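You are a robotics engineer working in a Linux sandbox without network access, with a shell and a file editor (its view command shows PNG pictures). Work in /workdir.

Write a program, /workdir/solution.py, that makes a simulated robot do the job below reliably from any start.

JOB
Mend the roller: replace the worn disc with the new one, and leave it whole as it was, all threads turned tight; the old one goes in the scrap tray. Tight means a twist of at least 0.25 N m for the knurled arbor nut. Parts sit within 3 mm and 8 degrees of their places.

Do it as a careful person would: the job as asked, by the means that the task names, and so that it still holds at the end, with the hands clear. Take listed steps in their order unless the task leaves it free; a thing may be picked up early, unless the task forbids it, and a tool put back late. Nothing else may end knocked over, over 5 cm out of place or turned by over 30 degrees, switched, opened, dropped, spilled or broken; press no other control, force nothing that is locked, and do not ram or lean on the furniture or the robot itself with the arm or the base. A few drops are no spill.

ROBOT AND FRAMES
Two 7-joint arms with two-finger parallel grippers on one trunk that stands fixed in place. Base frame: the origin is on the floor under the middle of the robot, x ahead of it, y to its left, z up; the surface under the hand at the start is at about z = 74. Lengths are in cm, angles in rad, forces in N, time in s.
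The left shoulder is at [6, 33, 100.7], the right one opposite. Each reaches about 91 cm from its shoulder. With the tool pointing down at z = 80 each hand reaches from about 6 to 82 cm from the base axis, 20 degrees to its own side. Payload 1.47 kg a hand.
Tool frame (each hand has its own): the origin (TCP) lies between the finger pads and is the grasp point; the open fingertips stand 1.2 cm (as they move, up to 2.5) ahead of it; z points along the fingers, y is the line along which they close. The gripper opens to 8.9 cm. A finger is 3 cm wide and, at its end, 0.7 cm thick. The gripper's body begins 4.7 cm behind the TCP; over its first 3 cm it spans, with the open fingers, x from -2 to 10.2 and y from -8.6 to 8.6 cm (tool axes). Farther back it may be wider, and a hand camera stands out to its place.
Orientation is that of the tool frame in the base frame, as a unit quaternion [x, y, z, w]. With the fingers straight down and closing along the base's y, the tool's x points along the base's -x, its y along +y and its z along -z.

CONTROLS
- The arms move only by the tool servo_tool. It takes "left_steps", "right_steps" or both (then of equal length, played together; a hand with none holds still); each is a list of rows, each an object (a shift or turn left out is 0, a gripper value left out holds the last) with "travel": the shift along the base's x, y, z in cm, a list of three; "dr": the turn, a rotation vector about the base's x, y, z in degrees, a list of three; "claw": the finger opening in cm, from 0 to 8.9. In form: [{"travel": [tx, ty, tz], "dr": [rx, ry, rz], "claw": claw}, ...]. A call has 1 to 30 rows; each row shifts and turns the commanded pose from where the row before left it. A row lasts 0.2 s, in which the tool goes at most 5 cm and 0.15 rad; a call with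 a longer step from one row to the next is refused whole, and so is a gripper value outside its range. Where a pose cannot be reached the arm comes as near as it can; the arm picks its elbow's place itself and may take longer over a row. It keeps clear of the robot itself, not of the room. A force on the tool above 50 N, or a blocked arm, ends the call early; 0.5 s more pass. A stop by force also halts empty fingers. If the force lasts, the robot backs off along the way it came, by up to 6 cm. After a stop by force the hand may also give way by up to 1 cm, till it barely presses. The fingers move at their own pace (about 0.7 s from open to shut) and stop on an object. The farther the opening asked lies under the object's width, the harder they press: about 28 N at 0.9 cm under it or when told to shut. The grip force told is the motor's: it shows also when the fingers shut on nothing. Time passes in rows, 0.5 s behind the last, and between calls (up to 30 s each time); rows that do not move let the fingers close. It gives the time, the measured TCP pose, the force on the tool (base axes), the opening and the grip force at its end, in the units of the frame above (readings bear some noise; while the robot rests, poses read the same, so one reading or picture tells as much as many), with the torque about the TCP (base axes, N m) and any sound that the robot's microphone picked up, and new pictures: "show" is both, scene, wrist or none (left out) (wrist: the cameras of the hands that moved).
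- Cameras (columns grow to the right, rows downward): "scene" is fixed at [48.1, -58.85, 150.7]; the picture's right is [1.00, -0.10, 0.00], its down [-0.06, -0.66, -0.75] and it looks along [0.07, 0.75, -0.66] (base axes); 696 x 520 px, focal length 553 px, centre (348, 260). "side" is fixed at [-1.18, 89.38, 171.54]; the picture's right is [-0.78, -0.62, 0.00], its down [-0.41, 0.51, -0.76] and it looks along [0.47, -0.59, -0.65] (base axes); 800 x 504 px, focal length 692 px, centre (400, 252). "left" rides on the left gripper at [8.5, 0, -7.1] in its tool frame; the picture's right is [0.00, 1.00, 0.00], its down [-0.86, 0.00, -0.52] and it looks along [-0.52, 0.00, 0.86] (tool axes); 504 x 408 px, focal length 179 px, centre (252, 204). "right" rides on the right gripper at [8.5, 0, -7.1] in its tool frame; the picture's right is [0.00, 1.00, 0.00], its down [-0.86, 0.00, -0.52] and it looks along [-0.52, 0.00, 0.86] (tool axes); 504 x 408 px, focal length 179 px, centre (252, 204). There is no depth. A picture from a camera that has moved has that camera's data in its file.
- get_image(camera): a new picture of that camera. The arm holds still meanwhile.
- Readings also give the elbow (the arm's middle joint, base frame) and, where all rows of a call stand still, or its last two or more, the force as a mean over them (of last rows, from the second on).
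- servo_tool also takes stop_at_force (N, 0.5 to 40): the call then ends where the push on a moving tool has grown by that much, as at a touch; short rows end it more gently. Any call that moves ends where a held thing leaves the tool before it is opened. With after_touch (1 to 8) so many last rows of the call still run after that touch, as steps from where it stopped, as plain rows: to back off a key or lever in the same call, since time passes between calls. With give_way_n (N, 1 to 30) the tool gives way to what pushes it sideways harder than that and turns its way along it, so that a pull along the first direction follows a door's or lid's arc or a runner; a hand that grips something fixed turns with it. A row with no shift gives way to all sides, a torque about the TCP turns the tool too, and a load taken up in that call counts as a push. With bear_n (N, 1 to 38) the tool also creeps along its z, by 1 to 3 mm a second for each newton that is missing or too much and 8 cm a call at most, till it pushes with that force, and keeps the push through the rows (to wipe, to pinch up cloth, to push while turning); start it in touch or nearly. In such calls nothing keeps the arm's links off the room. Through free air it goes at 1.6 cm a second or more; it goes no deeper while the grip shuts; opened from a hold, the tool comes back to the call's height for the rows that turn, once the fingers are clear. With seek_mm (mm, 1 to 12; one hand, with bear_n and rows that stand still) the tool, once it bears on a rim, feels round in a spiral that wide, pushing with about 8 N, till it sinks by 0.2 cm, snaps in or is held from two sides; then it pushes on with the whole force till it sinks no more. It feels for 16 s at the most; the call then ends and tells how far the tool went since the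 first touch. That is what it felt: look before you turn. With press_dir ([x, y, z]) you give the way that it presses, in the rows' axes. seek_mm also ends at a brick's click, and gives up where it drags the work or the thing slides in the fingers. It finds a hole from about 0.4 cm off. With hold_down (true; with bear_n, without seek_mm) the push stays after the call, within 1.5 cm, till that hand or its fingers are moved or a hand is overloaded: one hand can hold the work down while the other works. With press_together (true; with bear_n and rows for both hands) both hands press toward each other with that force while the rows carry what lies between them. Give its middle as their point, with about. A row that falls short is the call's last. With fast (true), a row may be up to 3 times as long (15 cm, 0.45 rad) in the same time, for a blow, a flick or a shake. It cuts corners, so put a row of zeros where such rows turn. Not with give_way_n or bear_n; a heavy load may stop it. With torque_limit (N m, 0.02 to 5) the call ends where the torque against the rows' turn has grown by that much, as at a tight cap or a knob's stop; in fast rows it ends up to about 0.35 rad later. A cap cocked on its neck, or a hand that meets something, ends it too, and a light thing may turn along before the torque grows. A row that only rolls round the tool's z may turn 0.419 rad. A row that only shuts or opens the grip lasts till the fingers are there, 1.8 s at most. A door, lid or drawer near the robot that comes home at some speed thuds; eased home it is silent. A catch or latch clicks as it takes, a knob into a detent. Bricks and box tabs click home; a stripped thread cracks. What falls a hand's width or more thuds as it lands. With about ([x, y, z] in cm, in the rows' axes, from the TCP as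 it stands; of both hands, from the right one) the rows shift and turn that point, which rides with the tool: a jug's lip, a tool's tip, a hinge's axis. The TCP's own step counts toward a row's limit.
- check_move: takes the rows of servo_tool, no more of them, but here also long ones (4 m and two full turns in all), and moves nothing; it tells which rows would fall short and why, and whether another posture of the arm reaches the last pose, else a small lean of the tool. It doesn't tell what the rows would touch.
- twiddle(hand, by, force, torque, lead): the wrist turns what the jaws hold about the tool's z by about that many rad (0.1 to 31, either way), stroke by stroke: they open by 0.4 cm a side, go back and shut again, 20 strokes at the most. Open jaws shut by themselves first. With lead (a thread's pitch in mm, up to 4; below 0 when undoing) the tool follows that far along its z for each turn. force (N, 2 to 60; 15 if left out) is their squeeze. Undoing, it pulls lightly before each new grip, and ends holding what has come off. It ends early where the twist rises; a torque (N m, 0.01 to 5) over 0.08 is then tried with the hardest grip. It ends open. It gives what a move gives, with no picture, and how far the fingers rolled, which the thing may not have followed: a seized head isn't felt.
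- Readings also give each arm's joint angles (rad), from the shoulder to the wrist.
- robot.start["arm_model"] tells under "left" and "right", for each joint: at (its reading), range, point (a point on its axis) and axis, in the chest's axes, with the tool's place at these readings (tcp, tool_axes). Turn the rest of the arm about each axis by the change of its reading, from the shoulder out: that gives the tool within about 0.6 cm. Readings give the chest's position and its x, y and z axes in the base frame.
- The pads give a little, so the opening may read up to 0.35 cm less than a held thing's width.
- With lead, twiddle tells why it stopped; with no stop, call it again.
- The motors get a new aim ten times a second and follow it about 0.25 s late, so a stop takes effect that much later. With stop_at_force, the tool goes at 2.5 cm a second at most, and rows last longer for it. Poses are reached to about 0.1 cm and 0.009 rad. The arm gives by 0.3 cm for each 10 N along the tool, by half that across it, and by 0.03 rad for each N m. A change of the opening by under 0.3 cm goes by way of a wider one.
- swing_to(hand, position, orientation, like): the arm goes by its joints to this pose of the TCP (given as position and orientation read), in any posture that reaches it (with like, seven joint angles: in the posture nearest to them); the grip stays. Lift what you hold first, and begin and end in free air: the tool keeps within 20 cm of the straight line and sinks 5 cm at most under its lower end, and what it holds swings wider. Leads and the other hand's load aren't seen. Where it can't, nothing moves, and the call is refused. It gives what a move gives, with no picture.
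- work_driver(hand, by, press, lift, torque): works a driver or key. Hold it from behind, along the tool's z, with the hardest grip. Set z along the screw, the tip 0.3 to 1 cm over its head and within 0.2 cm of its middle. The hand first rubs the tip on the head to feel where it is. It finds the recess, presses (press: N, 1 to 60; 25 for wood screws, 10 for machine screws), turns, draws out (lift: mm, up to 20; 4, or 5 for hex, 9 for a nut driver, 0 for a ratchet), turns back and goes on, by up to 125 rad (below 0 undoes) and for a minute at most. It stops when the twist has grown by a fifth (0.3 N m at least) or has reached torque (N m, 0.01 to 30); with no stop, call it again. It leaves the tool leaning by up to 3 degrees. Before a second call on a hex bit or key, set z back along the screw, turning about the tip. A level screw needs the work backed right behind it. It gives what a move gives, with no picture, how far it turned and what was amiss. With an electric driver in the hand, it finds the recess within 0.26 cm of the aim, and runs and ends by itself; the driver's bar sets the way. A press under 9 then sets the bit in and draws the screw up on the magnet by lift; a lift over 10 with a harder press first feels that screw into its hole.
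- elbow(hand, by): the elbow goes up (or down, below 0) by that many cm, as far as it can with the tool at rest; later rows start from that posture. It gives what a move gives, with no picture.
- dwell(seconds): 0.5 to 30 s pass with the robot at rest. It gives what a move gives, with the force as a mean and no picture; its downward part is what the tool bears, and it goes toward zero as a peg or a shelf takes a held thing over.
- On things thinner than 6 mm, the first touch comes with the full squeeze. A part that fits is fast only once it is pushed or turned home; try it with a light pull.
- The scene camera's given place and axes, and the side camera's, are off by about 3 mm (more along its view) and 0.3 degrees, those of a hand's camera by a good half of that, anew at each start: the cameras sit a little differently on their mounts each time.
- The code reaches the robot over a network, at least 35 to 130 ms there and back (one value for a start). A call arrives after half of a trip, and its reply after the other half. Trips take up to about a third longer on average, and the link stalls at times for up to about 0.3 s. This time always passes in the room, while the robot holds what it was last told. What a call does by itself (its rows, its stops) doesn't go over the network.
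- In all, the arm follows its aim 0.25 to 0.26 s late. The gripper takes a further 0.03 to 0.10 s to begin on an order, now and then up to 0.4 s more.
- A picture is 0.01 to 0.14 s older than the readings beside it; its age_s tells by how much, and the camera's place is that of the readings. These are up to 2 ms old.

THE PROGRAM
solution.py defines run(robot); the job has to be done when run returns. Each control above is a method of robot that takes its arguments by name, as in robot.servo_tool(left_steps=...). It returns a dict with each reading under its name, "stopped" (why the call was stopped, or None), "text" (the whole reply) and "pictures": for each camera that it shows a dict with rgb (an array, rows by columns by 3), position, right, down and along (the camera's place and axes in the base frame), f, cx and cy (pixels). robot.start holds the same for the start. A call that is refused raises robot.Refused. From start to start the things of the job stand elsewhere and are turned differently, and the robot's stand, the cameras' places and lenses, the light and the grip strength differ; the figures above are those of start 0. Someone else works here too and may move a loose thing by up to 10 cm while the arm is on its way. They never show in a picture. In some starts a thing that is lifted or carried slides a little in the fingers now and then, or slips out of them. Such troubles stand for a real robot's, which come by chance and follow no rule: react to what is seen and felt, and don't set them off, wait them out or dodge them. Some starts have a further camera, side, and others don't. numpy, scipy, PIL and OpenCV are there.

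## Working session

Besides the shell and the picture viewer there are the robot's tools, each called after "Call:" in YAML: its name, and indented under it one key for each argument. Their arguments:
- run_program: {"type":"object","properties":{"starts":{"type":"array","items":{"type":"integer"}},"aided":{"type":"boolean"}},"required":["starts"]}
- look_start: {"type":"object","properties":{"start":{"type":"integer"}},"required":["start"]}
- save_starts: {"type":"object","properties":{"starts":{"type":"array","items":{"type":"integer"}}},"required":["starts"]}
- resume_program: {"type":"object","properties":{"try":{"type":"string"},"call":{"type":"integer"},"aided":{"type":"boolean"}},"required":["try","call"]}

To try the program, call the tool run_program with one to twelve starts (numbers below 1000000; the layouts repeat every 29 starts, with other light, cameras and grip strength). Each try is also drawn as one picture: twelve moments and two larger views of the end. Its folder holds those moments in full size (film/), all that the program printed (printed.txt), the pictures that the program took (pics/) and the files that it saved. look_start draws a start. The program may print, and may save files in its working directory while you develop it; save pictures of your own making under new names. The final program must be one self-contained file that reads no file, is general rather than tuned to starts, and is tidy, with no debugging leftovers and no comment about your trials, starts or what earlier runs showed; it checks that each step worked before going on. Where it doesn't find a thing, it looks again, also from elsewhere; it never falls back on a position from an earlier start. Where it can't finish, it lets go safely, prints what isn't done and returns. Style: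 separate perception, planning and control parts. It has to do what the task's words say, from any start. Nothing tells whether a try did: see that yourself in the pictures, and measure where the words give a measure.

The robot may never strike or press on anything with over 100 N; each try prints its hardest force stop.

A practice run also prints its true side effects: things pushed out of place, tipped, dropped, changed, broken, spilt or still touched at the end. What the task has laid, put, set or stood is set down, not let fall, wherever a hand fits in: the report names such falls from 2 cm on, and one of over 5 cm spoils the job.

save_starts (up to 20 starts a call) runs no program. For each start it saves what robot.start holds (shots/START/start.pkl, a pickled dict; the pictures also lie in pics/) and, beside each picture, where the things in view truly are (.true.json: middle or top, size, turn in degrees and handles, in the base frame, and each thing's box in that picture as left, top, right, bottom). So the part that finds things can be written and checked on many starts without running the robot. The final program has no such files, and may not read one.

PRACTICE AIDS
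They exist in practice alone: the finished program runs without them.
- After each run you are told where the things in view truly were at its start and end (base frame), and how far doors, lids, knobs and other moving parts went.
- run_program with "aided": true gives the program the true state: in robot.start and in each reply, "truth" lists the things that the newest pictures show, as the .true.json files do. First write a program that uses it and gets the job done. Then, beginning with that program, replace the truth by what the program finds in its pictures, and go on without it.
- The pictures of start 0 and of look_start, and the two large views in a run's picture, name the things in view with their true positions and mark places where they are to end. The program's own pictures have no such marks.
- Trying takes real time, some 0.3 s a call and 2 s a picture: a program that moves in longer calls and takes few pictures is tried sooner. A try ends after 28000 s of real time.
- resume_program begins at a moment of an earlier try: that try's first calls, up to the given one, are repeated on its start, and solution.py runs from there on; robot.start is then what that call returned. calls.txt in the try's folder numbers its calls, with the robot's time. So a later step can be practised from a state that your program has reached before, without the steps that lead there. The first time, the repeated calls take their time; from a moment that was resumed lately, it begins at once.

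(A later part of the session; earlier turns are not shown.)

```bash
cd /workdir; cat src/b_perception.py | head -300
```

```text
# ------------------------------------------------------------------------------ perception

@dataclass
class View:
    """A picture with its camera's pose. For a hand's camera, the last three tell what hides things."""
    picture: dict
    camera: Pose
    balance: np.ndarray
    tool: Pose = None
    gap: float = 0.0
    load_radius: float = 0.0

    @property
    def origin(self):
        return self.camera.p

    @cached_property
    def image(self):
        return cv2.GaussianBlur(np.asarray(self.picture["rgb"], np.float32), (0, 0), 0.5)

    @cached_property
    def colours(self):
        """Brightness, log(red / green) and log(blue / green), all as against the bench."""
        rgb = (cv2.GaussianBlur(self.image, (0, 0), 0.8) + 8) / self.balance
        red, green, blue = np.moveaxis(np.log(rgb), 2, 0)
        return np.dstack([rgb.mean(axis=2), red - green, blue - green]).astype(np.float32)

    @cached_property
    def edges(self):
        return edge_field(self.image)

    def project(self, points):
        local = (points - self.origin) @ self.camera.R
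        centre = np.array([self.picture["cx"], self.picture["cy"]]) - 0.5
        return centre + self.picture["f"] * local[..., :2] / np.maximum(local[..., 2:], 1e-3)

    def sees(self, points):
        """Whether the points lie in the picture and are not behind the hand."""
        pixels = self.project(points)
        rows, columns = self.image.shape[:2]
        seen = np.all((pixels > 2) & (pixels < [columns - 3, rows - 3]), axis=-1)
        if self.tool is None:
            return seen
        to_tool = self.tool.inverse()
        eye = to_tool.apply(self.origin)
        rays = to_tool.apply(points) - eye
        seen &= pixels[..., 1] < 0.8 * rows
        seen &= length(eye[:2] + rays[..., :2] * (2.7 - eye[2]) / np.maximum(rays[..., 2:], 1e-6)) >= self.load_radius
        for x in (1.6, 0.8, 0.0, -0.8, -1.6):
            way = (x - eye[0]) / np.minimum(rays[..., 0], -1e-6)
            side, ahead = np.abs(eye[1] + way * rays[..., 1]) - self.gap / 2, eye[2] + way * rays[..., 2]
            width = np.interp(ahead, [-5.0, -2.0, 0.0, 2.5], [6.0, 3.5, 1.6, 1.0])
            seen &= ~((way < 1) & (ahead < finger_reach(self.gap) + 0.1) & (side > -0.08) & (side < width))
        return seen

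    def colour_at(self, points):
        return sample(self.colours, self.project(points))


def camera_pose(picture):
    axes = np.column_stack([picture["right"], picture["down"], picture["along"]])
    return Pose(Rotation.from_matrix(axes).as_matrix(), np.array(picture["position"], float))


def sample(image, pixels):
    grid = pixels.reshape(len(pixels), -1, 2).astype(np.float32)
    values = cv2.remap(image, grid, None, cv2.INTER_LINEAR, borderMode=cv2.BORDER_REPLICATE)
    return values.reshape(pixels.shape[:-1] + image.shape[2:])


def edge_field(image):
    """Each pixel's edge direction as a doubled angle, of length 1 for a clear edge and 0 for none."""
    scale = 1 / np.sqrt(cv2.GaussianBlur(image.mean(axis=2), (0, 0), 1.5) + 10)[..., None]
    dx, dy = (cv2.Scharr(image, cv2.CV_32F, *order) / 32 * scale for order in ((1, 0), (0, 1)))
    xx, yy, xy = (cv2.GaussianBlur((a * b).sum(axis=2), (0, 0), 0.6) for a, b in ((dx, dx), (dy, dy), (dx, dy)))
    return np.dstack([xx - yy, 2 * xy]) / (xx + yy + 0.4)[..., None]


def doubled(normals):
    x, y = normals[..., 0], normals[..., 1]
    return np.stack([x * x - y * y, 2 * x * y], axis=-1)


def is_red(colour):
    return (colour[..., 1] > 0.55) & (colour[..., 2] > -0.45)


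def is_blue(colour):
    return colour[..., 2] - colour[..., 1] > 0.5


def is_brass(colour):
    warmth = colour[..., 1] - colour[..., 2]
    return (warmth > 0.33) & (colour[..., 2] < -0.2) & (colour[..., 1] < 0.5)


def is_bench(colour):
    return (np.abs(colour[..., 1:]).max(axis=-1) < 0.14) & (colour[..., 0] > 0.6) & (colour[..., 0] < 1.6)


class BenchMap:
    """A grid on the bench, on which the colours of several views are laid together."""
    CELL = 0.5

    def __init__(self, z):
        self.z = z
        self.corner = np.array([15.0, -75.0])
        cells = np.stack(np.meshgrid(np.arange(170), np.arange(300), indexing="ij"), axis=-1)
        self.xy = self.corner + cells * self.CELL

    def points(self, height):
        return np.dstack([self.xy, np.full(self.xy.shape[:2], self.z + height)])

    def marks(self, view, test, height):
        points = self.points(height)
        return test(view.colour_at(points)) & view.sees(points)

    def footprint(self, views, test, heights):
        """Votes for a prism of this colour: for it where all its heights match, against where bench shows."""
        votes = np.zeros(self.xy.shape[:2], np.float32)
        for view in views:
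            votes += np.all([self.marks(view, test, height) for height in heights], axis=0)
            votes -= np.any([self.marks(view, is_bench, height) for height in heights], axis=0)
        return votes

    def mean_over(self, votes, shape, reach):
        """The mean of the votes over a shape laid round each cell."""
        steps = np.arange(-reach, reach + 0.1, self.CELL)
        kernel = shape(*np.meshgrid(steps, steps, indexing="ij")).astype(np.float32)
        return cv2.filter2D(votes, -1, kernel / kernel.sum())

    def ring_mean(self, votes, inner, outer):
        return self.mean_over(votes, lambda x, y: (np.hypot(x, y) >= inner) & (np.hypot(x, y) <= outer), np.ceil(outer))

    def best(self, score):
        index = np.unravel_index(np.argmax(score), score.shape)
        return self.xy[index], score[index]

    def value(self, grid, xy):
        cells = np.moveaxis((xy - self.corner) / self.CELL, -1, 0)
        return ndimage.map_coordinates(grid, cells, order=1, mode="nearest")

    def test(self, marked):
        """A function that tells of places whether they lie on marked cells."""
        return lambda xy: self.value(marked.astype(np.float32), xy) > 0.5


def bench_colour(picture):
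    """The bench's colour in a picture of the whole work place."""
    view = View(picture, camera_pose(picture), np.ones(3))
    points = BenchMap(BENCH_Z).points(0.0)[40:120:2, 70:230:2]
    rgb = sample(view.image, view.project(points))[view.sees(points)]
    grey = rgb[(np.ptp(rgb, axis=1) < 0.3 * rgb.max(axis=1)) & (rgb.mean(axis=1) > 40) & (rgb.mean(axis=1) < 150)]
    return (np.median(grey, axis=0) if len(grey) > 20 else np.full(3, 80.0)) + 8


def find_roller(grid, views):
    """The place of the brass stack that stands on a blue plate, or None."""
    stack = grid.ring_mean(grid.footprint(views, is_brass, (5.5, 8.5, 14.0)), 0.0, 4.0)
    blue = sum(grid.marks(view, is_blue, 1.0).astype(np.float32) for view in views)
    plate = grid.ring_mean(blue, 4.0, 6.0)
    xy, score = grid.best(np.minimum(stack, 2 * plate) + 0.3 * (stack + plate))
    return xy if score > 0.6 else None


def find_plate(grid, views, centre):
    """The pose of the top of the roller's square plate, by the directions in which its corners show."""
    offsets = (grid.xy - centre) @ [1, 1j]
    corners = (np.abs(offsets) > 0.52 * PLATE_SIDE) & (np.abs(offsets) < 0.71 * PLATE_SIDE)
    votes = grid.footprint(views, is_blue, (0.2, PLATE_HEIGHT - 0.2))
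    return Pose.level([*centre, grid.z + PLATE_HEIGHT], np.angle(-np.sum((votes * offsets ** 4)[corners])) / 4)


def find_spare(grid, views, roller):
    """The place of the brass disc that lies on the bench, or None."""
    votes = grid.footprint(views, is_brass, (1.0,))
    score = np.minimum(grid.ring_mean(votes, 2.5, 4.5), -grid.ring_mean(votes, 5.5, 7.0))
    xy, score = grid.best(np.where(length(grid.xy - roller) > 10, score, -9))
    return xy if score > 0.45 else None


def find_tray(grid, views):
    """The pose of the red square tray's floor, or None."""
    votes = grid.footprint(views, is_red, (0.3, TRAY_HEIGHT - 0.3))
    found = []
    for turn in np.arange(0, np.pi / 2, 0.07):
        def size(x, y, c=np.cos(turn), s=np.sin(turn)):
            return 2 * np.maximum(np.abs(c * x + s * y), np.abs(c * y - s * x))
        inside = grid.mean_over(votes, lambda x, y: size(x, y) <= TRAY_SIDE, 14)
        around = grid.mean_over(votes, lambda x, y: np.abs(size(x, y) - TRAY_SIDE - 1.5) < 1.5, 14)
        found.append(grid.best(np.where(inside > 0.25, inside - 0.4 * around, -9)) + (turn,))
    xy, score, turn = max(found, key=lambda entry: entry[1])
    return Pose.level([*xy, grid.z + TRAY_FLOOR], turn) if score > 0.3 else None


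def open_bench(grid, views, things):
    """For each cell, how far it lies inside the bench that is seen to be bare but for the given (xy, radius)."""
    clear = np.any([grid.marks(view, is_bench, 0.0) for view in views if view.tool is not None], axis=0)
    clear |= sum(grid.marks(view, is_bench, 0.0).astype(int) for view in views) >= 2
    for xy, radius in things:
        clear |= length(grid.xy - xy) < radius
    clear = ndimage.binary_opening(clear, iterations=3)
    patches, _ = ndimage.label(~ndimage.binary_opening(~clear, iterations=2))
    clear = np.pad(patches == np.bincount(patches[patches > 0]).argmax(), 1)
    return (ndimage.distance_transform_edt(clear) - ndimage.distance_transform_edt(~clear))[1:-1, 1:-1] * grid.CELL


RIM, BORE, OTHER, FRINGE = range(4)


def ring_edge(radius, z, count=48):
    """Points on a ring, the directions that lead from the part over that edge, and those along it."""
    outward = circle(1.0, count)
    return radius * outward + z * UP, outward, np.cross(UP, outward)


def bore_edge(kind, z):
    if not kind.hexagonal:
        outward = circle(1.0, 24)
        return kind.bore * outward + z * UP, -outward, np.cross(UP, outward)
    outward = np.repeat(circle(1.0, 6) @ spin(SIXTH / 2 * UP).T, 6, axis=0)
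    along = np.cross(UP, outward)
    return BORE_APOTHEM * outward + np.tile(np.linspace(-0.38, 0.38, 6), 6)[:, None] * along + z * UP, -outward, along


def wall_edges(radius, top, bottom, eye):
    """The two lines in which a cylinder's wall turns away from the eye."""
    levels = np.arange(bottom + 0.2, top - 0.1, 0.25)
    angles = np.arctan2(eye[1], eye[0]) + np.arccos(radius / length(eye[:2])) * np.array([1, -1])
    outward = np.repeat([toward(angle) for angle in angles], len(levels), axis=0)
    return radius * outward + np.tile(levels, 2)[:, None] * UP, outward, np.tile(UP, (len(outward), 1))


def fringe_edge(eye):
    """The tips of a disc's bristles, where they stand out against what lies behind."""
    level = -HUB_HEIGHT - BRUSH_THICKNESS / 2
    points, outward, along = ring_edge(DISC.extent - 0.05, level, 72)
    return points - 0.3 * np.sign((outward @ eye) * (eye[2] - level))[:, None] * UP, outward, along


@cache
def fixed_edges(kind, above):
    """The rings and the bore as they show from above or from below, each with its group."""
    way = 1 if above else -1
    edges = []
    for index, (radius, *levels) in enumerate(kind.cylinders[::way]):
        near, far = levels[::way]
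        group = OTHER if index else RIM
        if radius > kind.radius:
            edges.append((group, ring_edge(CLAMP_RADIUS, near)))
        else:
            edges += [(group, ring_edge(radius - CHAMFER, near)), (OTHER, ring_edge(radius, far + way * CHAMFER))]
    return edges + [(BORE, bore_edge(kind, 0.0 if above else -kind.height))]


def hidden(kind, points, eye):
    """Whether the part itself lies between these points and the eye."""
    rays = eye - points
    climb = np.where(np.abs(rays[:, 2]) < 1e-6, 1e-6, rays[:, 2])
    nearest = -np.sum(points[:, :2] * rays[:, :2], axis=1) / np.maximum(length(rays[:, :2]) ** 2, 1e-9)
    covered = np.zeros(len(points), bool)
    for radius, top, bottom in kind.cylinders:
        enter, leave = np.sort([(top - 0.01 - points[:, 2]) / climb, (bottom + 0.01 - points[:, 2]) / climb], axis=0)
        passing = points + rays * np.clip(nearest, np.maximum(enter, 0.0), np.maximum(leave, 0.0))[:, None]
        covered |= (leave > 0) & (length(passing[:, :2]) < radius - 0.01)
    return covered


def outline(kind, pose, origin):
    """The edges that show from `origin`: points, directions outward and along, and groups."""
    eye = pose.inverse().apply(origin)
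    edges = fixed_edges(kind, bool(eye[2] > -kind.height / 2))
    edges = edges + [(OTHER, wall_edges(radius, top, bottom, eye)) for radius, top, bottom in kind.cylinders
                     if radius <= kind.radius < length(eye[:2])]
    if kind.fringed:
        edges.append((FRINGE, fringe_edge(eye)))
    points, outward, along = (np.vstack([edge[i] for _, edge in edges]) for i in range(3))
    groups = np.concatenate([np.full(len(edge[0]), group) for group, edge in edges])
    shown = ~hidden(kind, points, eye) | (groups == FRINGE)
    return pose.apply(points[shown]), outward[shown] @ pose.R.T, along[shown] @ pose.R.T, groups[shown]


def pictured_outline(view, kind, pose):
    """The edges that the picture can show: points, their pixels, the normals there, and groups."""
    edges = outline(kind, pose, view.origin)
    seen = view.sees(edges[0])
    points, outward, along, groups = (array[seen] for array in edges)
    pixels = view.project(points)
    normals = unit(view.project(points + 0.01 * along) - pixels)[:, ::-1] * [1, -1]
    inverted = np.sum(normals * (view.project(points + 0.01 * outward) - pixels), axis=1) < 0
    return points, pixels, np.where(inverted[:, None], -normals, normals), groups


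def one_per_cell(places, cell):
    """The indices of places thinned out so that edges which fall together count once."""
    return np.unique(np.round(places / cell) @ [1.0, 1e4], return_index=True)[1]


def nearest_edges(view, pixels, normals, reach):
    """The offset along each normal to the best edge within reach (in pixels), and its weight."""
```

```bash
cd /workdir; cat src/b_perception.py | tail -n +301
```

```text
    step = 0.25
    offsets = np.arange(-reach - 3 * step, reach + 3.5 * step, step)
    line = pixels[:, None] + offsets[None, :, None] * normals[:, None]
    across = (normals[:, ::-1] * [1, -1])[:, None]
    profile = sum(sample(view.image, line + shift * across) for shift in (-1.0, 0.0, 1.0)) / 3
    slope = ndimage.gaussian_filter1d(profile, 0.45 / step, axis=1, order=1, mode="nearest") / step
    contrast = length(slope) / np.sqrt(profile.mean(axis=(1, 2)) + 10)[:, None]
    before, middle, after = contrast[:, 2:-4], contrast[:, 3:-3], contrast[:, 4:-2]
    clarity = middle ** 2 / (middle ** 2 + 0.6)
    merit = (middle >= before) * (middle > after) * np.sqrt(middle) * np.exp(-(offsets[3:-3] / reach) ** 2)
    best = np.arange(len(pixels)), merit.argmax(axis=1)
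    bend = np.minimum(before[best] - 2 * middle[best] + after[best], -1e-9)
    refined = offsets[3:-3][best[1]] + step * np.clip((before[best] - after[best]) / (2 * bend), -1, 1)
    return refined, clarity[best] * (merit[best] > 0)


@dataclass(frozen=True)
class Sighting:
    pose: Pose
    support: float      # how well the pictures' edges bear the pose out


def edge_equations(view, kind, pose, reach):
    """How far the outline is from the picture's edges, and how a shift, a turn and a swelling change that."""
    points, pixels, normals, groups = pictured_outline(view, kind, pose)
    if len(points) < 20:
        return np.zeros((0, 7)), np.zeros(0), np.zeros(0)
    offsets, weights = nearest_edges(view, pixels, normals, reach)
    slopes = np.column_stack([np.sum((view.project(points + 0.01 * axis) - pixels) * normals, axis=1) / 0.01
                              for axis in np.eye(3)])
    jacobian = np.column_stack([slopes, np.cross(points - pose.p, slopes), groups < OTHER])
    return jacobian, offsets, weights * np.array([1.0, 1.5, 0.4, 0.4])[groups]


def fit_part(views, kind, start, height_sd, tilt_sd, reaches=(3.0, 2.5, 2.0, 1.5, 1.25, 1.25)):
    """Moves the part's outline from `start` onto the pictures' edges; the sd's hold it to the start's plane.

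    Gives a pose for each view: they differ by as much as a camera's place may be off.
    """
    pose, shifts = start, np.zeros((len(views), 3))
    slack = 0.15 if len(views) > 1 else 0.001
    firmness = 0.25 / np.array([3.0, 3.0, height_sd, tilt_sd, tilt_sd, 1.0, 0.15] + [slack] * shifts.size)
    for reach in reaches:
        blocks, offsets, weights = zip(*(edge_equations(view, kind, pose.shifted(shift), reach)
                                         for view, shift in zip(views, shifts)))
        jacobian = np.hstack([np.vstack(blocks), linalg.block_diag(*(block[:, :3] for block in blocks))])
        offsets, weights = np.concatenate(offsets), np.concatenate(weights)
        drift = np.concatenate([pose.p - start.p, spin_vector(pose.R @ start.R.T), [0.0], shifts.ravel()])
        step = np.zeros(len(drift))
        for _ in range(4):
            trust = 0.3 * weights / (1 + ((offsets - jacobian @ step) / (0.3 * reach)) ** 2)
            step = np.linalg.solve(jacobian.T @ (trust[:, None] * jacobian) + np.diag(firmness ** 2),
                                   jacobian.T @ (trust * offsets) - firmness ** 2 * drift)
        pose, shifts = Pose(spin(step[3:6]) @ pose.R, pose.p + step[:3]), shifts + step[7:].reshape(-1, 3)
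    return [pose.shifted(shift) for shift in shifts]


def edge_matches(view, pixels, normals):
    """How well the picture has an edge of that direction at each of these pixels."""
    return np.sum(sample(view.edges, pixels) * doubled(normals), axis=1) if len(pixels) else np.zeros(0)


def fit_face(view, kind, start, height_sd, tilt_sd):
    """Fits a part whose top face is turned to the camera, and rates it mainly by that face's rim and bore."""
    pose, = fit_part([view], kind, start, height_sd, tilt_sd)
    _, pixels, normals, groups = pictured_outline(view, kind, pose)
    matches = edge_matches(view, pixels, normals)
    rim, bore, other = (matches[groups == group].sum() / max(np.sum(groups == group), least)
                        for group, least in ((RIM, 28), (BORE, 14), (OTHER, 8)))
    return Sighting(pose, 0.3 * (rim + bore) + 0.25 * min(rim, bore) + 0.15 * other)


def evidence(matches):
    """Grows with each edge that is where it should be, and shrinks with each that is missing."""
    return (np.maximum(matches, -0.1) - 0.27).sum(axis=0) / 12.0


def stands_alone(view, kind, pose):
    """Whether the picture has no clear edge close round the part."""
    ring = kind.middle(pose) + circle(kind.extent + 1.3, 96) @ view.camera.R.T
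    return length(sample(view.edges, view.project(ring)))[view.sees(ring)].max(initial=0.0) < 0.55


def outline_evidence(view, kind, pose, alone):
    """The evidence for an outline; amid other edges its best direction is left out, as any line could give that."""
    _, pixels, normals, _ = pictured_outline(view, kind, pose)
    kept = one_per_cell(pixels, max(1.5, 0.25 * view.picture["f"] / length(pose.p - view.origin)))
    matches = edge_matches(view, pixels[kept], normals[kept])
    aligned = circle(1.0, 12)[:, :2] @ doubled(normals[kept]).T > 0.77
    return evidence(matches) + (0.7 if alone else -max(evidence(matches[these]) for these in aligned))


def ring_colours(view, pose, radius, z):
    points = pose.apply(circle(radius, 36, z))
    return view.colour_at(points)[view.sees(points)]


def share(marks):
    return marks.mean() if len(marks) else 0.0


def has_red_hub(view, pose):
    hub = np.vstack([ring_colours(view, pose, 1.55, 0.0), ring_colours(view, pose, 2.25, -1.0)])
    return share(hub[:, 1] > 0.3) > 0.35


def has_colour(view, kind, pose):
    """Whether the part, and what lies round it, have the colours of its kind."""
    near = 0.0 if pose.inverse().apply(view.origin)[2] > 0 else -kind.steps[0][1]
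    body, brush = ring_colours(view, pose, kind.radius - 0.45, near), ring_colours(view, pose, 3.4, -1.3)
    blueness = body[:, 2] - body[:, 1]
    if kind.name == SPACER.name:
        return share(blueness > 0.05) > 0.3
    if kind.name == WORN.name:
        return has_red_hub(view, pose) and share(is_red(brush)) < 0.5
    if share(blueness > 0.25) > 0.3 or share(body[:, 1] > 0.3) > 0.3:
        return False
    return share(is_brass(brush)) > 0.35 if kind.has_brush else share(is_brass(body)) < 0.3


def outline_peaks(view, kind, plane, attitudes, reach, count, allowed):
    """Likely poses, best first: `attitudes` are poses in the plane's frame, slid up to `reach` along it."""
    cell = np.clip(length(plane.p - view.origin) / view.picture["f"], 0.07 if reach < 4 else 0.11, 0.16)
    margin, tile = int((5.0 + 4.0 * kind.fringed) / cell), int(min(2 * reach, 7.0) / cell) + 1
    tiles = int(np.ceil(2 * reach / cell / tile))
    steps = (np.arange(tiles * tile + 2 * margin) - margin - tiles * tile // 2) * cell
    flat = np.dstack([*np.meshgrid(steps, steps), np.zeros((len(steps), len(steps)))])
    points = plane.apply(flat)
    seen = view.sees(points)
    edges = edge_field(sample(view.image, view.project(points))) * seen[..., None]
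    busy = cv2.blur(length(edges), (int(5.0 / cell),) * 2) > 0.05
    wanted = seen & busy & (length(flat) <= reach)
    wanted[wanted] = allowed(points[wanted][:, :2])
    windows = [np.lib.stride_tricks.sliding_window_view(edges[..., i].copy(), (tile, tile)) for i in range(2)]
    eye = plane.inverse().apply(view.origin)

    def response(attitude, row, column):
        middle = flat[row + tile // 2, column + tile // 2]
        edge, _, along, _ = outline(kind, attitude.shifted(middle), eye)
        cast, ahead = ((eye + (q - eye) * eye[2] / (eye[2] - q[:, 2:]))[:, :2] for q in (edge, edge + 0.01 * along))
        kept = one_per_cell(cast, 0.2)
        columns, rows = np.round((cast[kept] - middle[:2]) / cell).astype(int).clip(-margin, margin).T
        directions = -doubled(unit(ahead - cast)[kept]).astype(np.float32)
        return evidence(sum(windows[i][row + rows, column + columns] * directions[:, i, None, None] for i in range(2)))

    score, which = np.full(wanted.shape, -3.0, np.float32), np.zeros(wanted.shape, int)
    for row, column in product(range(margin, margin + tiles * tile, tile), repeat=2):
        area = np.s_[row:row + tile, column:column + tile]
        if wanted[area].any():
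            scores = np.array([response(attitude, row, column) for attitude in attitudes])
            score[area], which[area] = np.where(wanted[area], scores.max(axis=0), -3.0), scores.argmax(axis=0)
    score = cv2.GaussianBlur(score, (0, 0), 0.7)
    spacing = int((0.5 if reach < 4 else 2.5) / cell) | 1
    peaks = np.argwhere((score == ndimage.maximum_filter(score, spacing)) & (score > -1.0) & wanted)
    peaks = sorted(map(tuple, peaks), key=lambda peak: -score[peak])[:count]
    return [plane @ attitudes[which[peak]].shifted(flat[peak]) for peak in peaks]


def anywhere(places):
    return True


def bore_turns(kind):
    return [Pose.level(np.zeros(3), turn) for turn in np.arange(6 if kind.hexagonal else 1) * SIXTH / 6]


def find_part(view, kind, plane, reach, height_sd=0.003, tilt_sd=0.005, coloured=True, allowed=anywhere):
    """The best sighting of such a part with its top face about in the given plane, or None."""
    starts = outline_peaks(view, kind, plane, bore_turns(kind), reach, 4 if reach < 4 else 12, allowed)
    found = [fit_face(view, kind, start, height_sd, tilt_sd) for start in starts]
    found = [seen for seen in found if seen.support > 0.42 and (not coloured or has_colour(view, kind, seen.pose))]
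    return max(found, key=lambda seen: seen.support, default=None)


@cache
def lying_poses(kind):
    """Ways in which a part may lie or lean on a floor that is 1 cm under the origin."""
    leans = [(0, 1), (27, 6), (58, 10), (90, 12)] + [(122, 10), (153, 6), (180, 1)] * (not kind.reversible)
    if kind.has_brush:
        leans = [(0, 1), (15, 6), (35, 12), (72, 24), (90, 18), (112, 24), (140, 10), (162, 6), (180, 1)]
    return [kind.stood(spin(np.radians(lean) * axis), -UP) for lean, count in leans for axis in circle(1.0, count)]


def fit_fallen(views, first, kind, start):
    """Fits a part of any attitude to the view in which it was spotted, and then to all the views."""
    height_sd = 1.5 if len(views) > 1 else 0.15
    pose, = fit_part([first], replace(kind, hexagonal=False), start, height_sd, 0.3, (3.0, 2.5, 2.0))
    pose = max((pose @ turn for turn in bore_turns(kind)), key=lambda pose: outline_evidence(first, kind, pose, True))
    poses = fit_part(views, kind, pose, height_sd, 0.3, (5.0, 3.5, 2.5, 2.0, 1.5, 1.25))
    coloured, alone = (np.mean([test(view, kind, pose) for view, pose in zip(views, poses)]) > 0.5
                       for test in (has_colour, stands_alone))
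    support = np.mean([outline_evidence(view, kind, pose, alone) for view, pose in zip(views, poses)])
    return Sighting(Pose(poses[0].R, np.mean([pose.p for pose in poses], axis=0)), support if coloured else -9.0)


def find_fallen(views, kind, spot, reach, allowed=anywhere):
    """Sightings, best first, of such a part in any attitude up to `reach` from this spot on the bench."""
    kind = replace(kind, fringed=kind.has_brush)
    plain, plane = replace(kind, hexagonal=False), Pose.level(spot + UP)
    found = []
    for view in views:
        starts = outline_peaks(view, plain, plane, lying_poses(kind), reach, 4 if reach < 4 else 8, allowed)
        starts += [kind.overturned(start) for start in starts if not kind.reversible]
        found += [fit_fallen(views, view, kind, start) for start in starts]
    return sorted(found, key=lambda seen: -seen.support)


def spot_fallen(grid, view, kind, possible, nooks):
    """Sightings from afar of such a part on the possible cells, both on the bare bench and next to things."""
    bare = grid.ring_mean(grid.marks(view, is_bench, 0.0).astype(np.float32), kind.extent + 1.0, kind.extent + 2.5)
    under = np.append(view.origin[:2], grid.z)
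    return [seen for cells in (bare > 0.8, (bare <= 0.8) & ((bare > 0.45) | nooks))
            for seen in find_fallen([view], kind, under, 35.0, grid.test(cells & possible))]


def calibrate(views, top):
    """The camera's pose in the tool frame and the nut's place, from views round and beside it; or None."""
    told = views[0].tool.inverse() @ views[0].camera

    def eye(values):
        return told @ Pose(spin(values[3:6]), values[:3])

    def nut(values):
        return np.append(values[6:], top[2])

    def corrected(view, values):
        return replace(view, camera=view.tool @ eye(values))

    def misfit(values):
        errors = [corrected(view, values).project(nut(values)) - pixel for view, pixel in sights]
        return np.concatenate([*errors, 0.3 * values[:6] / [0.2, 0.2, 0.3, 0.004, 0.004, 0.004]])

    values = np.concatenate([np.zeros(6), top[:2]])
    for reach, height_sd in ((1.8, 0.4), (0.5, 0.15), (0.5, 0.1)):
        found = [(view, find_part(corrected(view, values), NUT, Pose.level(nut(values)), reach, height_sd))
                 for view in views]
        sights = [(view, corrected(view, values).project(seen.pose.p)) for view, seen in found if seen]
        if len(sights) < len(views) - 1:
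            return None
        values = optimize.least_squares(misfit, values, loss="soft_l1", f_scale=0.7).x
    return (eye(values), nut(values)) if np.median(np.abs(misfit(values)[:-6])) < 1.0 else None


def find_held(view, kind, grip):
    """The held part's pose in the tool frame, given where it sat before; or None if it is not seen."""
    before = view.tool @ grip
    free = find_part(view, kind, before, 1.5, height_sd=0.4, tilt_sd=0.1, coloured=False)
    if free is None:
        return None
    firm = fit_face(view, kind, before, 0.003, 0.003)
    lean = length(np.cross(free.pose.R[:, 2], before.R[:, 2]))
    unmoved = length(firm.pose.p - before.p) < 0.08 and lean < 0.04 and firm.support > free.support - 0.08
    seen = Pose(firm.pose.R, (firm.pose.p + before.p) / 2) if unmoved else free.pose
    return view.tool.inverse() @ seen
```

Call:
run_program:
  starts: [81,82,83,84,85,86,87,88,89,90,91,92]
  aided: false

```text
start 81: the program ran to its end; ended at 970 s after 373 calls; force stops 0; side effects: none; picture: runs/025_start81/film.png
truly, at the start (base frame, cm): disc middle [71.5, 13.0, 79.3], turned -90.0 degrees; disc middle [71.5, 13.0, 82.5], turned -90.0 degrees; disc middle [69.0, 29.9, 75.1], turned 24.0 degrees; disc middle [71.5, 13.0, 88.9], turned -90.0 degrees; roller flange middle [71.5, 13.0, 90.5], turned -90.0 degrees; knurled arbor nut middle [71.5, 13.0, 92.0], turned -90.0 degrees; worn disc middle [71.5, 13.0, 85.7], turned -90.0 degrees; scrap top [61.9, -9.1, 74.4], turned -63.0 degrees
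truly, at the end (base frame, cm): disc middle [71.5, 13.0, 79.3], turned -90.0 degrees; disc middle [71.5, 13.0, 82.5], turned -90.0 degrees; disc middle [71.5, 13.0, 85.7], turned 31.0 degrees; disc middle [71.5, 13.0, 88.9], turned -89.0 degrees; roller flange middle [71.5, 13.1, 90.5], turned -89.0 degrees; knurled arbor nut middle [71.5, 13.0, 92.0], turned -11.0 degrees; worn disc middle [62.1, -9.0, 75.5], turned -86.0 degrees; scrap top [61.9, -9.1, 74.4], turned -63.0 degrees
Trying again: the nut slipped out of the fingers.
Trying again: the spacer slipped out of the fingers.
The roller is mended and tight, and the worn disc is in the tray.

start 82: the program ran to its end; ended at 934 s after 344 calls; force stops 0; side effects: none; picture: runs/025_start82/film.png
truly, at the start (base frame, cm): disc middle [51.5, 23.0, 79.3], turned -90.0 degrees; disc middle [51.5, 23.0, 82.5], turned -90.0 degrees; disc middle [58.8, 47.6, 75.1], turned -139.0 degrees; disc middle [51.5, 23.0, 88.9], turned -90.0 degrees; roller flange middle [51.5, 23.0, 90.5], turned -90.0 degrees; knurled arbor nut middle [51.5, 23.0, 92.0], turned -90.0 degrees; worn disc middle [51.5, 23.0, 85.7], turned -90.0 degrees; scrap top [45.3, 1.5, 74.4], turned -57.0 degrees; scrap tray middle [45.3, 1.5, 75.7], turned -57.0 degrees
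truly, at the end (base frame, cm): disc middle [51.5, 23.0, 79.3], turned -90.0 degrees; disc middle [51.5, 23.0, 82.5], turned -90.0 degrees; spacer middle [51.5, 23.0, 84.1], turned -90.0 degrees; disc middle [51.5, 23.0, 85.7], turned -150.0 degrees; spacer middle [51.5, 23.0, 87.3], turned -150.0 degrees; disc middle [51.5, 23.0, 88.9], turned -90.0 degrees; roller flange middle [51.5, 23.0, 90.5], turned -89.0 degrees; knurled arbor nut middle [51.5, 23.0, 92.0], turned -52.0 degrees; worn disc middle [45.6, 1.5, 75.5], turned -93.0 degrees; scrap top [45.3, 1.5, 74.4], turned -57.0 degrees
Trying again: the worn disc slipped out of the fingers.
Trying again: the spacer has been moved.
Trying again: the nut slipped out of the fingers.
The roller is mended and tight, and the worn disc is in the tray.

start 83: the program ran to its end; ended at 837 s after 292 calls; force stops 0; side effects: none; picture: runs/025_start83/film.png
truly, at the start (base frame, cm): disc middle [56.5, 28.0, 79.3], turned -90.0 degrees; disc middle [56.5, 28.0, 82.5], turned -90.0 degrees; disc middle [60.1, 42.6, 75.1], turned 20.0 degrees; disc middle [56.5, 28.0, 88.9], turned -90.0 degrees; roller flange middle [56.5, 28.0, 90.5], turned -90.0 degrees; knurled arbor nut middle [56.5, 28.0, 92.0], turned -90.0 degrees; worn disc middle [56.5, 28.0, 85.7], turned -90.0 degrees; scrap top [50.3, 0.7, 74.4], turned -79.0 degrees; scrap tray middle [50.3, 0.7, 75.7], turned -79.0 degrees
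truly, at the end (base frame, cm): disc middle [56.5, 28.0, 79.3], turned -90.0 degrees; disc middle [56.5, 28.0, 82.5], turned -90.0 degrees; disc middle [56.5, 28.0, 85.7], turned -30.0 degrees; disc middle [56.5, 28.0, 88.9], turned -91.0 degrees; roller flange middle [56.5, 28.0, 90.5], turned -90.0 degrees; knurled arbor nut middle [56.5, 28.0, 92.0], turned 45.0 degrees; worn disc middle [50.5, 0.5, 75.5], turned -119.0 degrees; scrap top [50.3, 0.7, 74.4], turned -79.0 degrees
Trying again: the spacer has been moved.
The roller is mended and tight, and the worn disc is in the tray.

start 84: the program ran to its end; ended at 832 s after 289 calls; force stops 0; side effects: none; picture: runs/025_start84/film.png
truly, at the start (base frame, cm): disc middle [61.5, 13.0, 79.3], turned -90.0 degrees; disc middle [61.5, 13.0, 82.5], turned -90.0 degrees; disc middle [67.1, 31.8, 75.1], turned -151.0 degrees; disc middle [61.5, 13.0, 88.9], turned -90.0 degrees; roller flange middle [61.5, 13.0, 90.5], turned -90.0 degrees; knurled arbor nut middle [61.5, 13.0, 92.0], turned -90.0 degrees; worn disc middle [61.5, 13.0, 85.7], turned -90.0 degrees; scrap top [59.5, -14.6, 74.4], turned -113.0 degrees
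truly, at the end (base frame, cm): disc middle [61.5, 13.0, 79.3], turned -90.0 degrees; disc middle [61.5, 13.0, 82.5], turned -90.0 degrees; disc middle [61.5, 13.0, 85.7], turned -150.0 degrees; disc middle [61.5, 13.0, 88.9], turned -90.0 degrees; roller flange middle [61.5, 13.0, 90.5], turned -90.0 degrees; knurled arbor nut middle [61.5, 13.0, 91.9], turned 132.0 degrees; worn disc middle [59.2, -14.4, 75.5], turned -136.0 degrees; scrap top [59.5, -14.6, 74.4], turned -113.0 degrees
The roller is mended and tight, and the worn disc is in the tray.

start 85: the program ran to its end; ended at 809 s after 294 calls; force stops 0; side effects: none; picture: runs/025_start85/film.png
truly, at the start (base frame, cm): disc middle [61.5, -17.0, 79.3], turned -90.0 degrees; disc middle [61.5, -17.0, 82.5], turned -90.0 degrees; disc middle [60.3, 4.0, 75.1], turned -119.0 degrees; disc middle [61.5, -17.0, 88.9], turned -90.0 degrees; roller flange middle [61.5, -17.0, 90.5], turned -90.0 degrees; knurled arbor nut middle [61.5, -17.0, 92.0], turned -90.0 degrees; worn disc middle [61.5, -17.0, 85.7], turned -90.0 degrees; scrap top [57.2, -44.4, 74.4], turned -115.0 degrees
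truly, at the end (base frame, cm): disc middle [61.5, -17.0, 79.3], turned -90.0 degrees; disc middle [61.5, -17.0, 82.5], turned -90.0 degrees; disc middle [61.5, -17.0, 85.7], turned -151.0 degrees; disc middle [61.5, -16.9, 88.9], turned -91.0 degrees; roller flange middle [61.5, -17.0, 90.5], turned -90.0 degrees; knurled arbor nut middle [61.5, -17.0, 92.0], turned -23.0 degrees; worn disc middle [57.6, -44.1, 75.5], turned -130.0 degrees; scrap top [57.2, -44.4, 74.4], turned -115.0 degrees
The roller is mended and tight, and the worn disc is in the tray.

start 86: the program ran to its end; ended at 875 s after 320 calls; force stops 0; side effects: none; picture: runs/025_start86/film.png
truly, at the start (base frame, cm): disc middle [56.5, 8.0, 79.3], turned -90.0 degrees; disc middle [56.5, 8.0, 82.5], turned -90.0 degrees; disc middle [46.4, 35.3, 75.1], turned -112.0 degrees; disc middle [56.5, 8.0, 88.9], turned -90.0 degrees; roller flange middle [56.5, 8.0, 90.5], turned -90.0 degrees; knurled arbor nut middle [56.5, 8.0, 92.0], turned -90.0 degrees; worn disc middle [56.5, 8.0, 85.7], turned -90.0 degrees; scrap top [70.7, -10.3, 74.4], turned -71.0 degrees
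truly, at the end (base frame, cm): disc middle [56.5, 8.0, 79.3], turned -90.0 degrees; disc middle [56.5, 8.0, 82.5], turned -90.0 degrees; disc middle [56.5, 8.0, 85.7], turned -150.0 degrees; disc middle [56.5, 8.0, 88.9], turned -90.0 degrees; roller flange middle [56.5, 8.0, 90.5], turned -90.0 degrees; knurled arbor nut middle [56.5, 8.0, 92.0], turned 56.0 degrees; worn disc middle [71.0, -10.3, 75.5], turned 157.0 degrees; scrap top [70.7, -10.3, 74.4], turned -71.0 degrees
The roller is mended and tight, and the worn disc is in the tray.

start 87: the program ran to its end; ended at 826 s after 298 calls; force stops 0; side effects: none; picture: runs/025_start87/film.png
truly, at the start (base frame, cm): disc middle [61.5, 13.0, 79.3], turned -90.0 degrees; disc middle [61.5, 13.0, 82.5], turned -90.0 degrees; disc middle [50.7, 36.3, 75.1], turned 177.0 degrees; disc middle [61.5, 13.0, 88.9], turned -90.0 degrees; roller flange middle [61.5, 13.0, 90.5], turned -90.0 degrees; knurled arbor nut middle [61.5, 13.0, 92.0], turned -90.0 degrees; worn disc middle [61.5, 13.0, 85.7], turned -90.0 degrees; scrap top [57.7, -12.0, 74.4], turned -86.0 degrees
truly, at the end (base frame, cm): disc middle [61.5, 13.0, 79.3], turned -90.0 degrees; disc middle [61.5, 13.0, 82.5], turned -90.0 degrees; disc middle [61.5, 13.0, 85.7], turned 150.0 degrees; disc middle [61.5, 13.0, 88.9], turned -90.0 degrees; roller flange middle [61.5, 13.0, 90.5], turned -90.0 degrees; knurled arbor nut middle [61.5, 13.0, 92.0], turned -109.0 degrees; worn disc middle [58.1, -12.1, 75.5], turned -111.0 degrees; scrap top [57.7, -12.0, 74.4], turned -86.0 degrees
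The roller is mended and tight, and the worn disc is in the tray.

start 88: the program ran to its end; ended at 817 s after 291 calls; force stops 0; side effects: none; picture: runs/025_start88/film.png
truly, at the start (base frame, cm): disc middle [66.5, 28.0, 79.3], turned -90.0 degrees; disc middle [66.5, 28.0, 82.5], turned -90.0 degrees; disc middle [54.5, 56.0, 75.1], turned 149.0 degrees; disc middle [66.5, 28.0, 88.9], turned -90.0 degrees; roller flange middle [66.5, 28.0, 90.5], turned -90.0 degrees; knurled arbor nut middle [66.5, 28.0, 92.0], turned -90.0 degrees; worn disc middle [66.5, 28.0, 85.7], turned -90.0 degrees; scrap top [72.5, 4.3, 74.4], turned -75.0 degrees
truly, at the end (base frame, cm): disc middle [66.5, 28.0, 79.3], turned -90.0 degrees; disc middle [66.5, 28.0, 82.5], turned -90.0 degrees; disc middle [66.5, 28.0, 85.7], turned 91.0 degrees; disc middle [66.5, 28.0, 88.9], turned -90.0 degrees; roller flange middle [66.5, 28.0, 90.5], turned -89.0 degrees; knurled arbor nut middle [66.5, 28.0, 92.0], turned -139.0 degrees; worn disc middle [71.4, 4.5, 75.5], turned -109.0 degrees; scrap top [72.5, 4.3, 74.4], turned -75.0 degrees
The roller is mended and tight, and the worn disc is in the tray.

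start 89: the program ran to its end; ended at 831 s after 286 calls; force stops 0; side effects: none; picture: runs/025_start89/film.png
truly, at the start (base frame, cm): disc middle [61.5, 13.0, 79.3], turned -90.0 degrees; disc middle [61.5, 13.0, 82.5], turned -90.0 degrees; disc middle [62.3, 31.9, 75.1], turned -65.0 degrees; disc middle [61.5, 13.0, 88.9], turned -90.0 degrees; roller flange middle [61.5, 13.0, 90.5], turned -90.0 degrees; knurled arbor nut middle [61.5, 13.0, 92.0], turned -90.0 degrees; worn disc middle [61.5, 13.0, 85.7], turned -90.0 degrees; scrap top [61.5, -5.4, 74.4], turned -85.0 degrees; scrap tray middle [61.5, -5.4, 75.7], turned -85.0 degrees
truly, at the end (base frame, cm): disc middle [61.5, 13.0, 79.3], turned -90.0 degrees; disc middle [61.5, 13.0, 82.5], turned -90.0 degrees; disc middle [61.5, 13.0, 85.7], turned -90.0 degrees; disc middle [61.5, 13.0, 88.9], turned -90.0 degrees; roller flange middle [61.5, 13.0, 90.5], turned -90.0 degrees; knurled arbor nut middle [61.5, 13.0, 91.9], turned 54.0 degrees; worn disc middle [61.5, -5.5, 75.5], turned -105.0 degrees; scrap top [61.5, -5.4, 74.4], turned -85.0 degrees
The roller is mended and tight, and the worn disc is in the tray.

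start 90: the program ran to its end; ended at 825 s after 295 calls; force stops 0; side effects: none; picture: runs/025_start90/film.png
truly, at the start (base frame, cm): disc middle [51.5, -27.0, 79.3], turned -90.0 degrees; disc middle [51.5, -27.0, 82.5], turned -90.0 degrees; disc middle [57.4, -7.4, 75.1], turned -25.0 degrees; disc middle [51.5, -27.0, 88.9], turned -90.0 degrees; roller flange middle [51.5, -27.0, 90.5], turned -90.0 degrees; knurled arbor nut middle [51.5, -27.0, 92.0], turned -90.0 degrees; worn disc middle [51.5, -27.0, 85.7], turned -90.0 degrees; scrap top [66.9, -44.5, 74.4], turned -90.0 degrees
truly, at the end (base frame, cm): disc middle [51.5, -27.0, 79.3], turned -90.0 degrees; disc middle [51.5, -27.0, 82.5], turned -90.0 degrees; disc middle [51.5, -27.0, 85.7], turned -30.0 degrees; disc middle [51.5, -27.0, 88.9], turned -90.0 degrees; roller flange middle [51.5, -27.0, 90.5], turned -90.0 degrees; knurled arbor nut middle [51.5, -27.0, 92.0], turned 28.0 degrees; worn disc middle [66.5, -44.4, 75.5], turned -96.0 degrees; scrap top [66.9, -44.5, 74.4], turned -90.0 degrees
The roller is mended and tight, and the worn disc is in the tray.

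start 91: the program ran to its end; ended at 780 s after 286 calls; force stops 0; side effects: none; picture: runs/025_start91/film.png
truly, at the start (base frame, cm): roller flange middle [51.5, 23.0, 77.7], turned -90.0 degrees; disc middle [51.5, 23.0, 79.3], turned -90.0 degrees; disc middle [51.5, 23.0, 82.5], turned -90.0 degrees; disc middle [47.4, 41.9, 75.1], turned 147.0 degrees; spacer middle [51.5, 23.0, 87.3], turned -90.0 degrees; disc middle [51.5, 23.0, 88.9], turned -90.0 degrees; roller flange middle [51.5, 23.0, 90.5], turned -90.0 degrees; knurled arbor nut middle [51.5, 23.0, 92.0], turned -90.0 degrees; worn disc middle [51.5, 23.0, 85.7], turned -90.0 degrees; scrap top [46.0, 0.2, 74.4], turned -116.0 degrees
truly, at the end (base frame, cm): disc middle [51.5, 23.0, 79.3], turned -90.0 degrees; disc middle [51.5, 23.0, 82.5], turned -90.0 degrees; disc middle [51.5, 23.0, 85.7], turned 150.0 degrees; spacer middle [51.5, 23.0, 87.3], turned -90.0 degrees; disc middle [51.5, 23.0, 88.9], turned -90.0 degrees; roller flange middle [51.5, 23.0, 90.5], turned -90.0 degrees; knurled arbor nut middle [51.5, 23.0, 92.0], turned -133.0 degrees; worn disc middle [46.1, -0.1, 75.5], turned -105.0 degrees; scrap top [46.0, 0.2, 74.4], turned -116.0 degrees
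The roller is mended and tight, and the worn disc is in the tray.

start 92: the program ran to its end; ended at 1030 s after 362 calls; force stops 0; side effects: none; picture: runs/025_start92/film.png
truly, at the start (base frame, cm): disc middle [61.5, 13.0, 79.3], turned -90.0 degrees; disc middle [61.5, 13.0, 82.5], turned -90.0 degrees; disc middle [41.8, 27.0, 75.1], turned -106.0 degrees; disc middle [61.5, 13.0, 88.9], turned -90.0 degrees; roller flange middle [61.5, 13.0, 90.5], turned -90.0 degrees; knurled arbor nut middle [61.5, 13.0, 92.0], turned -90.0 degrees; worn disc middle [61.5, 13.0, 85.7], turned -90.0 degrees; scrap top [62.5, -12.0, 74.4], turned -62.0 degrees
truly, at the end (base frame, cm): disc middle [61.5, 13.0, 79.3], turned -90.0 degrees; disc middle [61.5, 13.0, 82.5], turned -90.0 degrees; disc middle [61.5, 13.0, 85.7], turned -90.0 degrees; disc middle [61.5, 13.0, 88.9], turned -90.0 degrees; roller flange middle [61.5, 13.0, 90.5], turned -90.0 degrees; knurled arbor nut middle [61.5, 13.0, 92.0], turned 55.0 degrees; worn disc middle [61.5, -11.8, 75.5], turned -71.0 degrees; scrap top [62.8, -13.2, 74.4], turned -67.0 degrees
Trying again: the flange slipped out of the fingers.
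Trying again: the worn disc slipped out of the fingers.
The roller is mended and tight, and the worn disc is in the tray.
```

```bash
cd /workdir; mkdir -p old/src5; cp src/* old/src5/; cp solution.py old/solution_025.py; ls runs/025_start92 runs/025_start92/film; tail -5 runs/025_start92/calls.txt; grep -n -i twiddle runs/025_start92/calls.txt | cut -c1-250
```

```text
runs/025_start92:
calls.txt
film
film.png
pics
printed.txt
solution.py

runs/025_start92/film:
00_0s.png
01_24s.png
02_43s.png
03_137s.png
04_298s.png
05_352s.png
06_414s.png
07_486s.png
08_597s.png
09_741s.png
10_897s.png
11_1030s.png
358 1020.0 s servo_tool
359 1024.3 s servo_tool
360 1025.3 s servo_tool
361 1026.4 s servo_tool
362 1030.0 s servo_tool
35:35 137.2 s twiddle
36:36 212.5 s twiddle
37:37 282.4 s twiddle
353:353 897.3 s twiddle
354:354 958.4 s twiddle
355:355 1015.0 s twiddle
```

View /workdir/runs/025_start92/film.png

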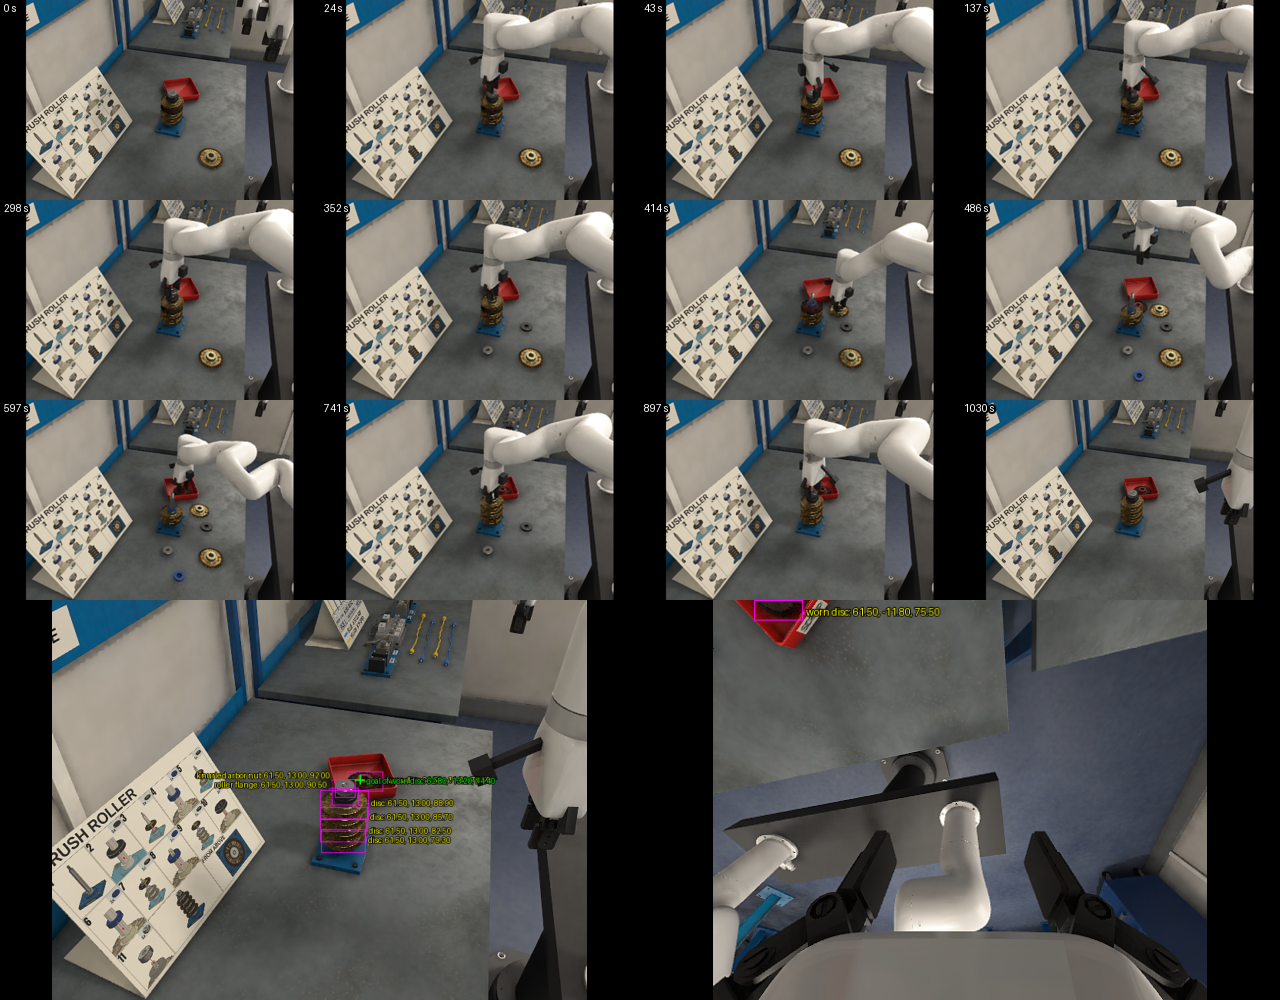

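```bash
cd /workdir; for d in runs/*; do n=$(grep -c -i "slipped" $d/printed.txt 2>/dev/null); s=${d#*start}; echo "${d#runs/} L$((s%29)) $n"; done | awk '$3>0' | column -c 200; ls runs | cut -d_ -f1 | uniq -c | column -c 200
```

```text
bash: column: command not found
bash: column: command not found
```

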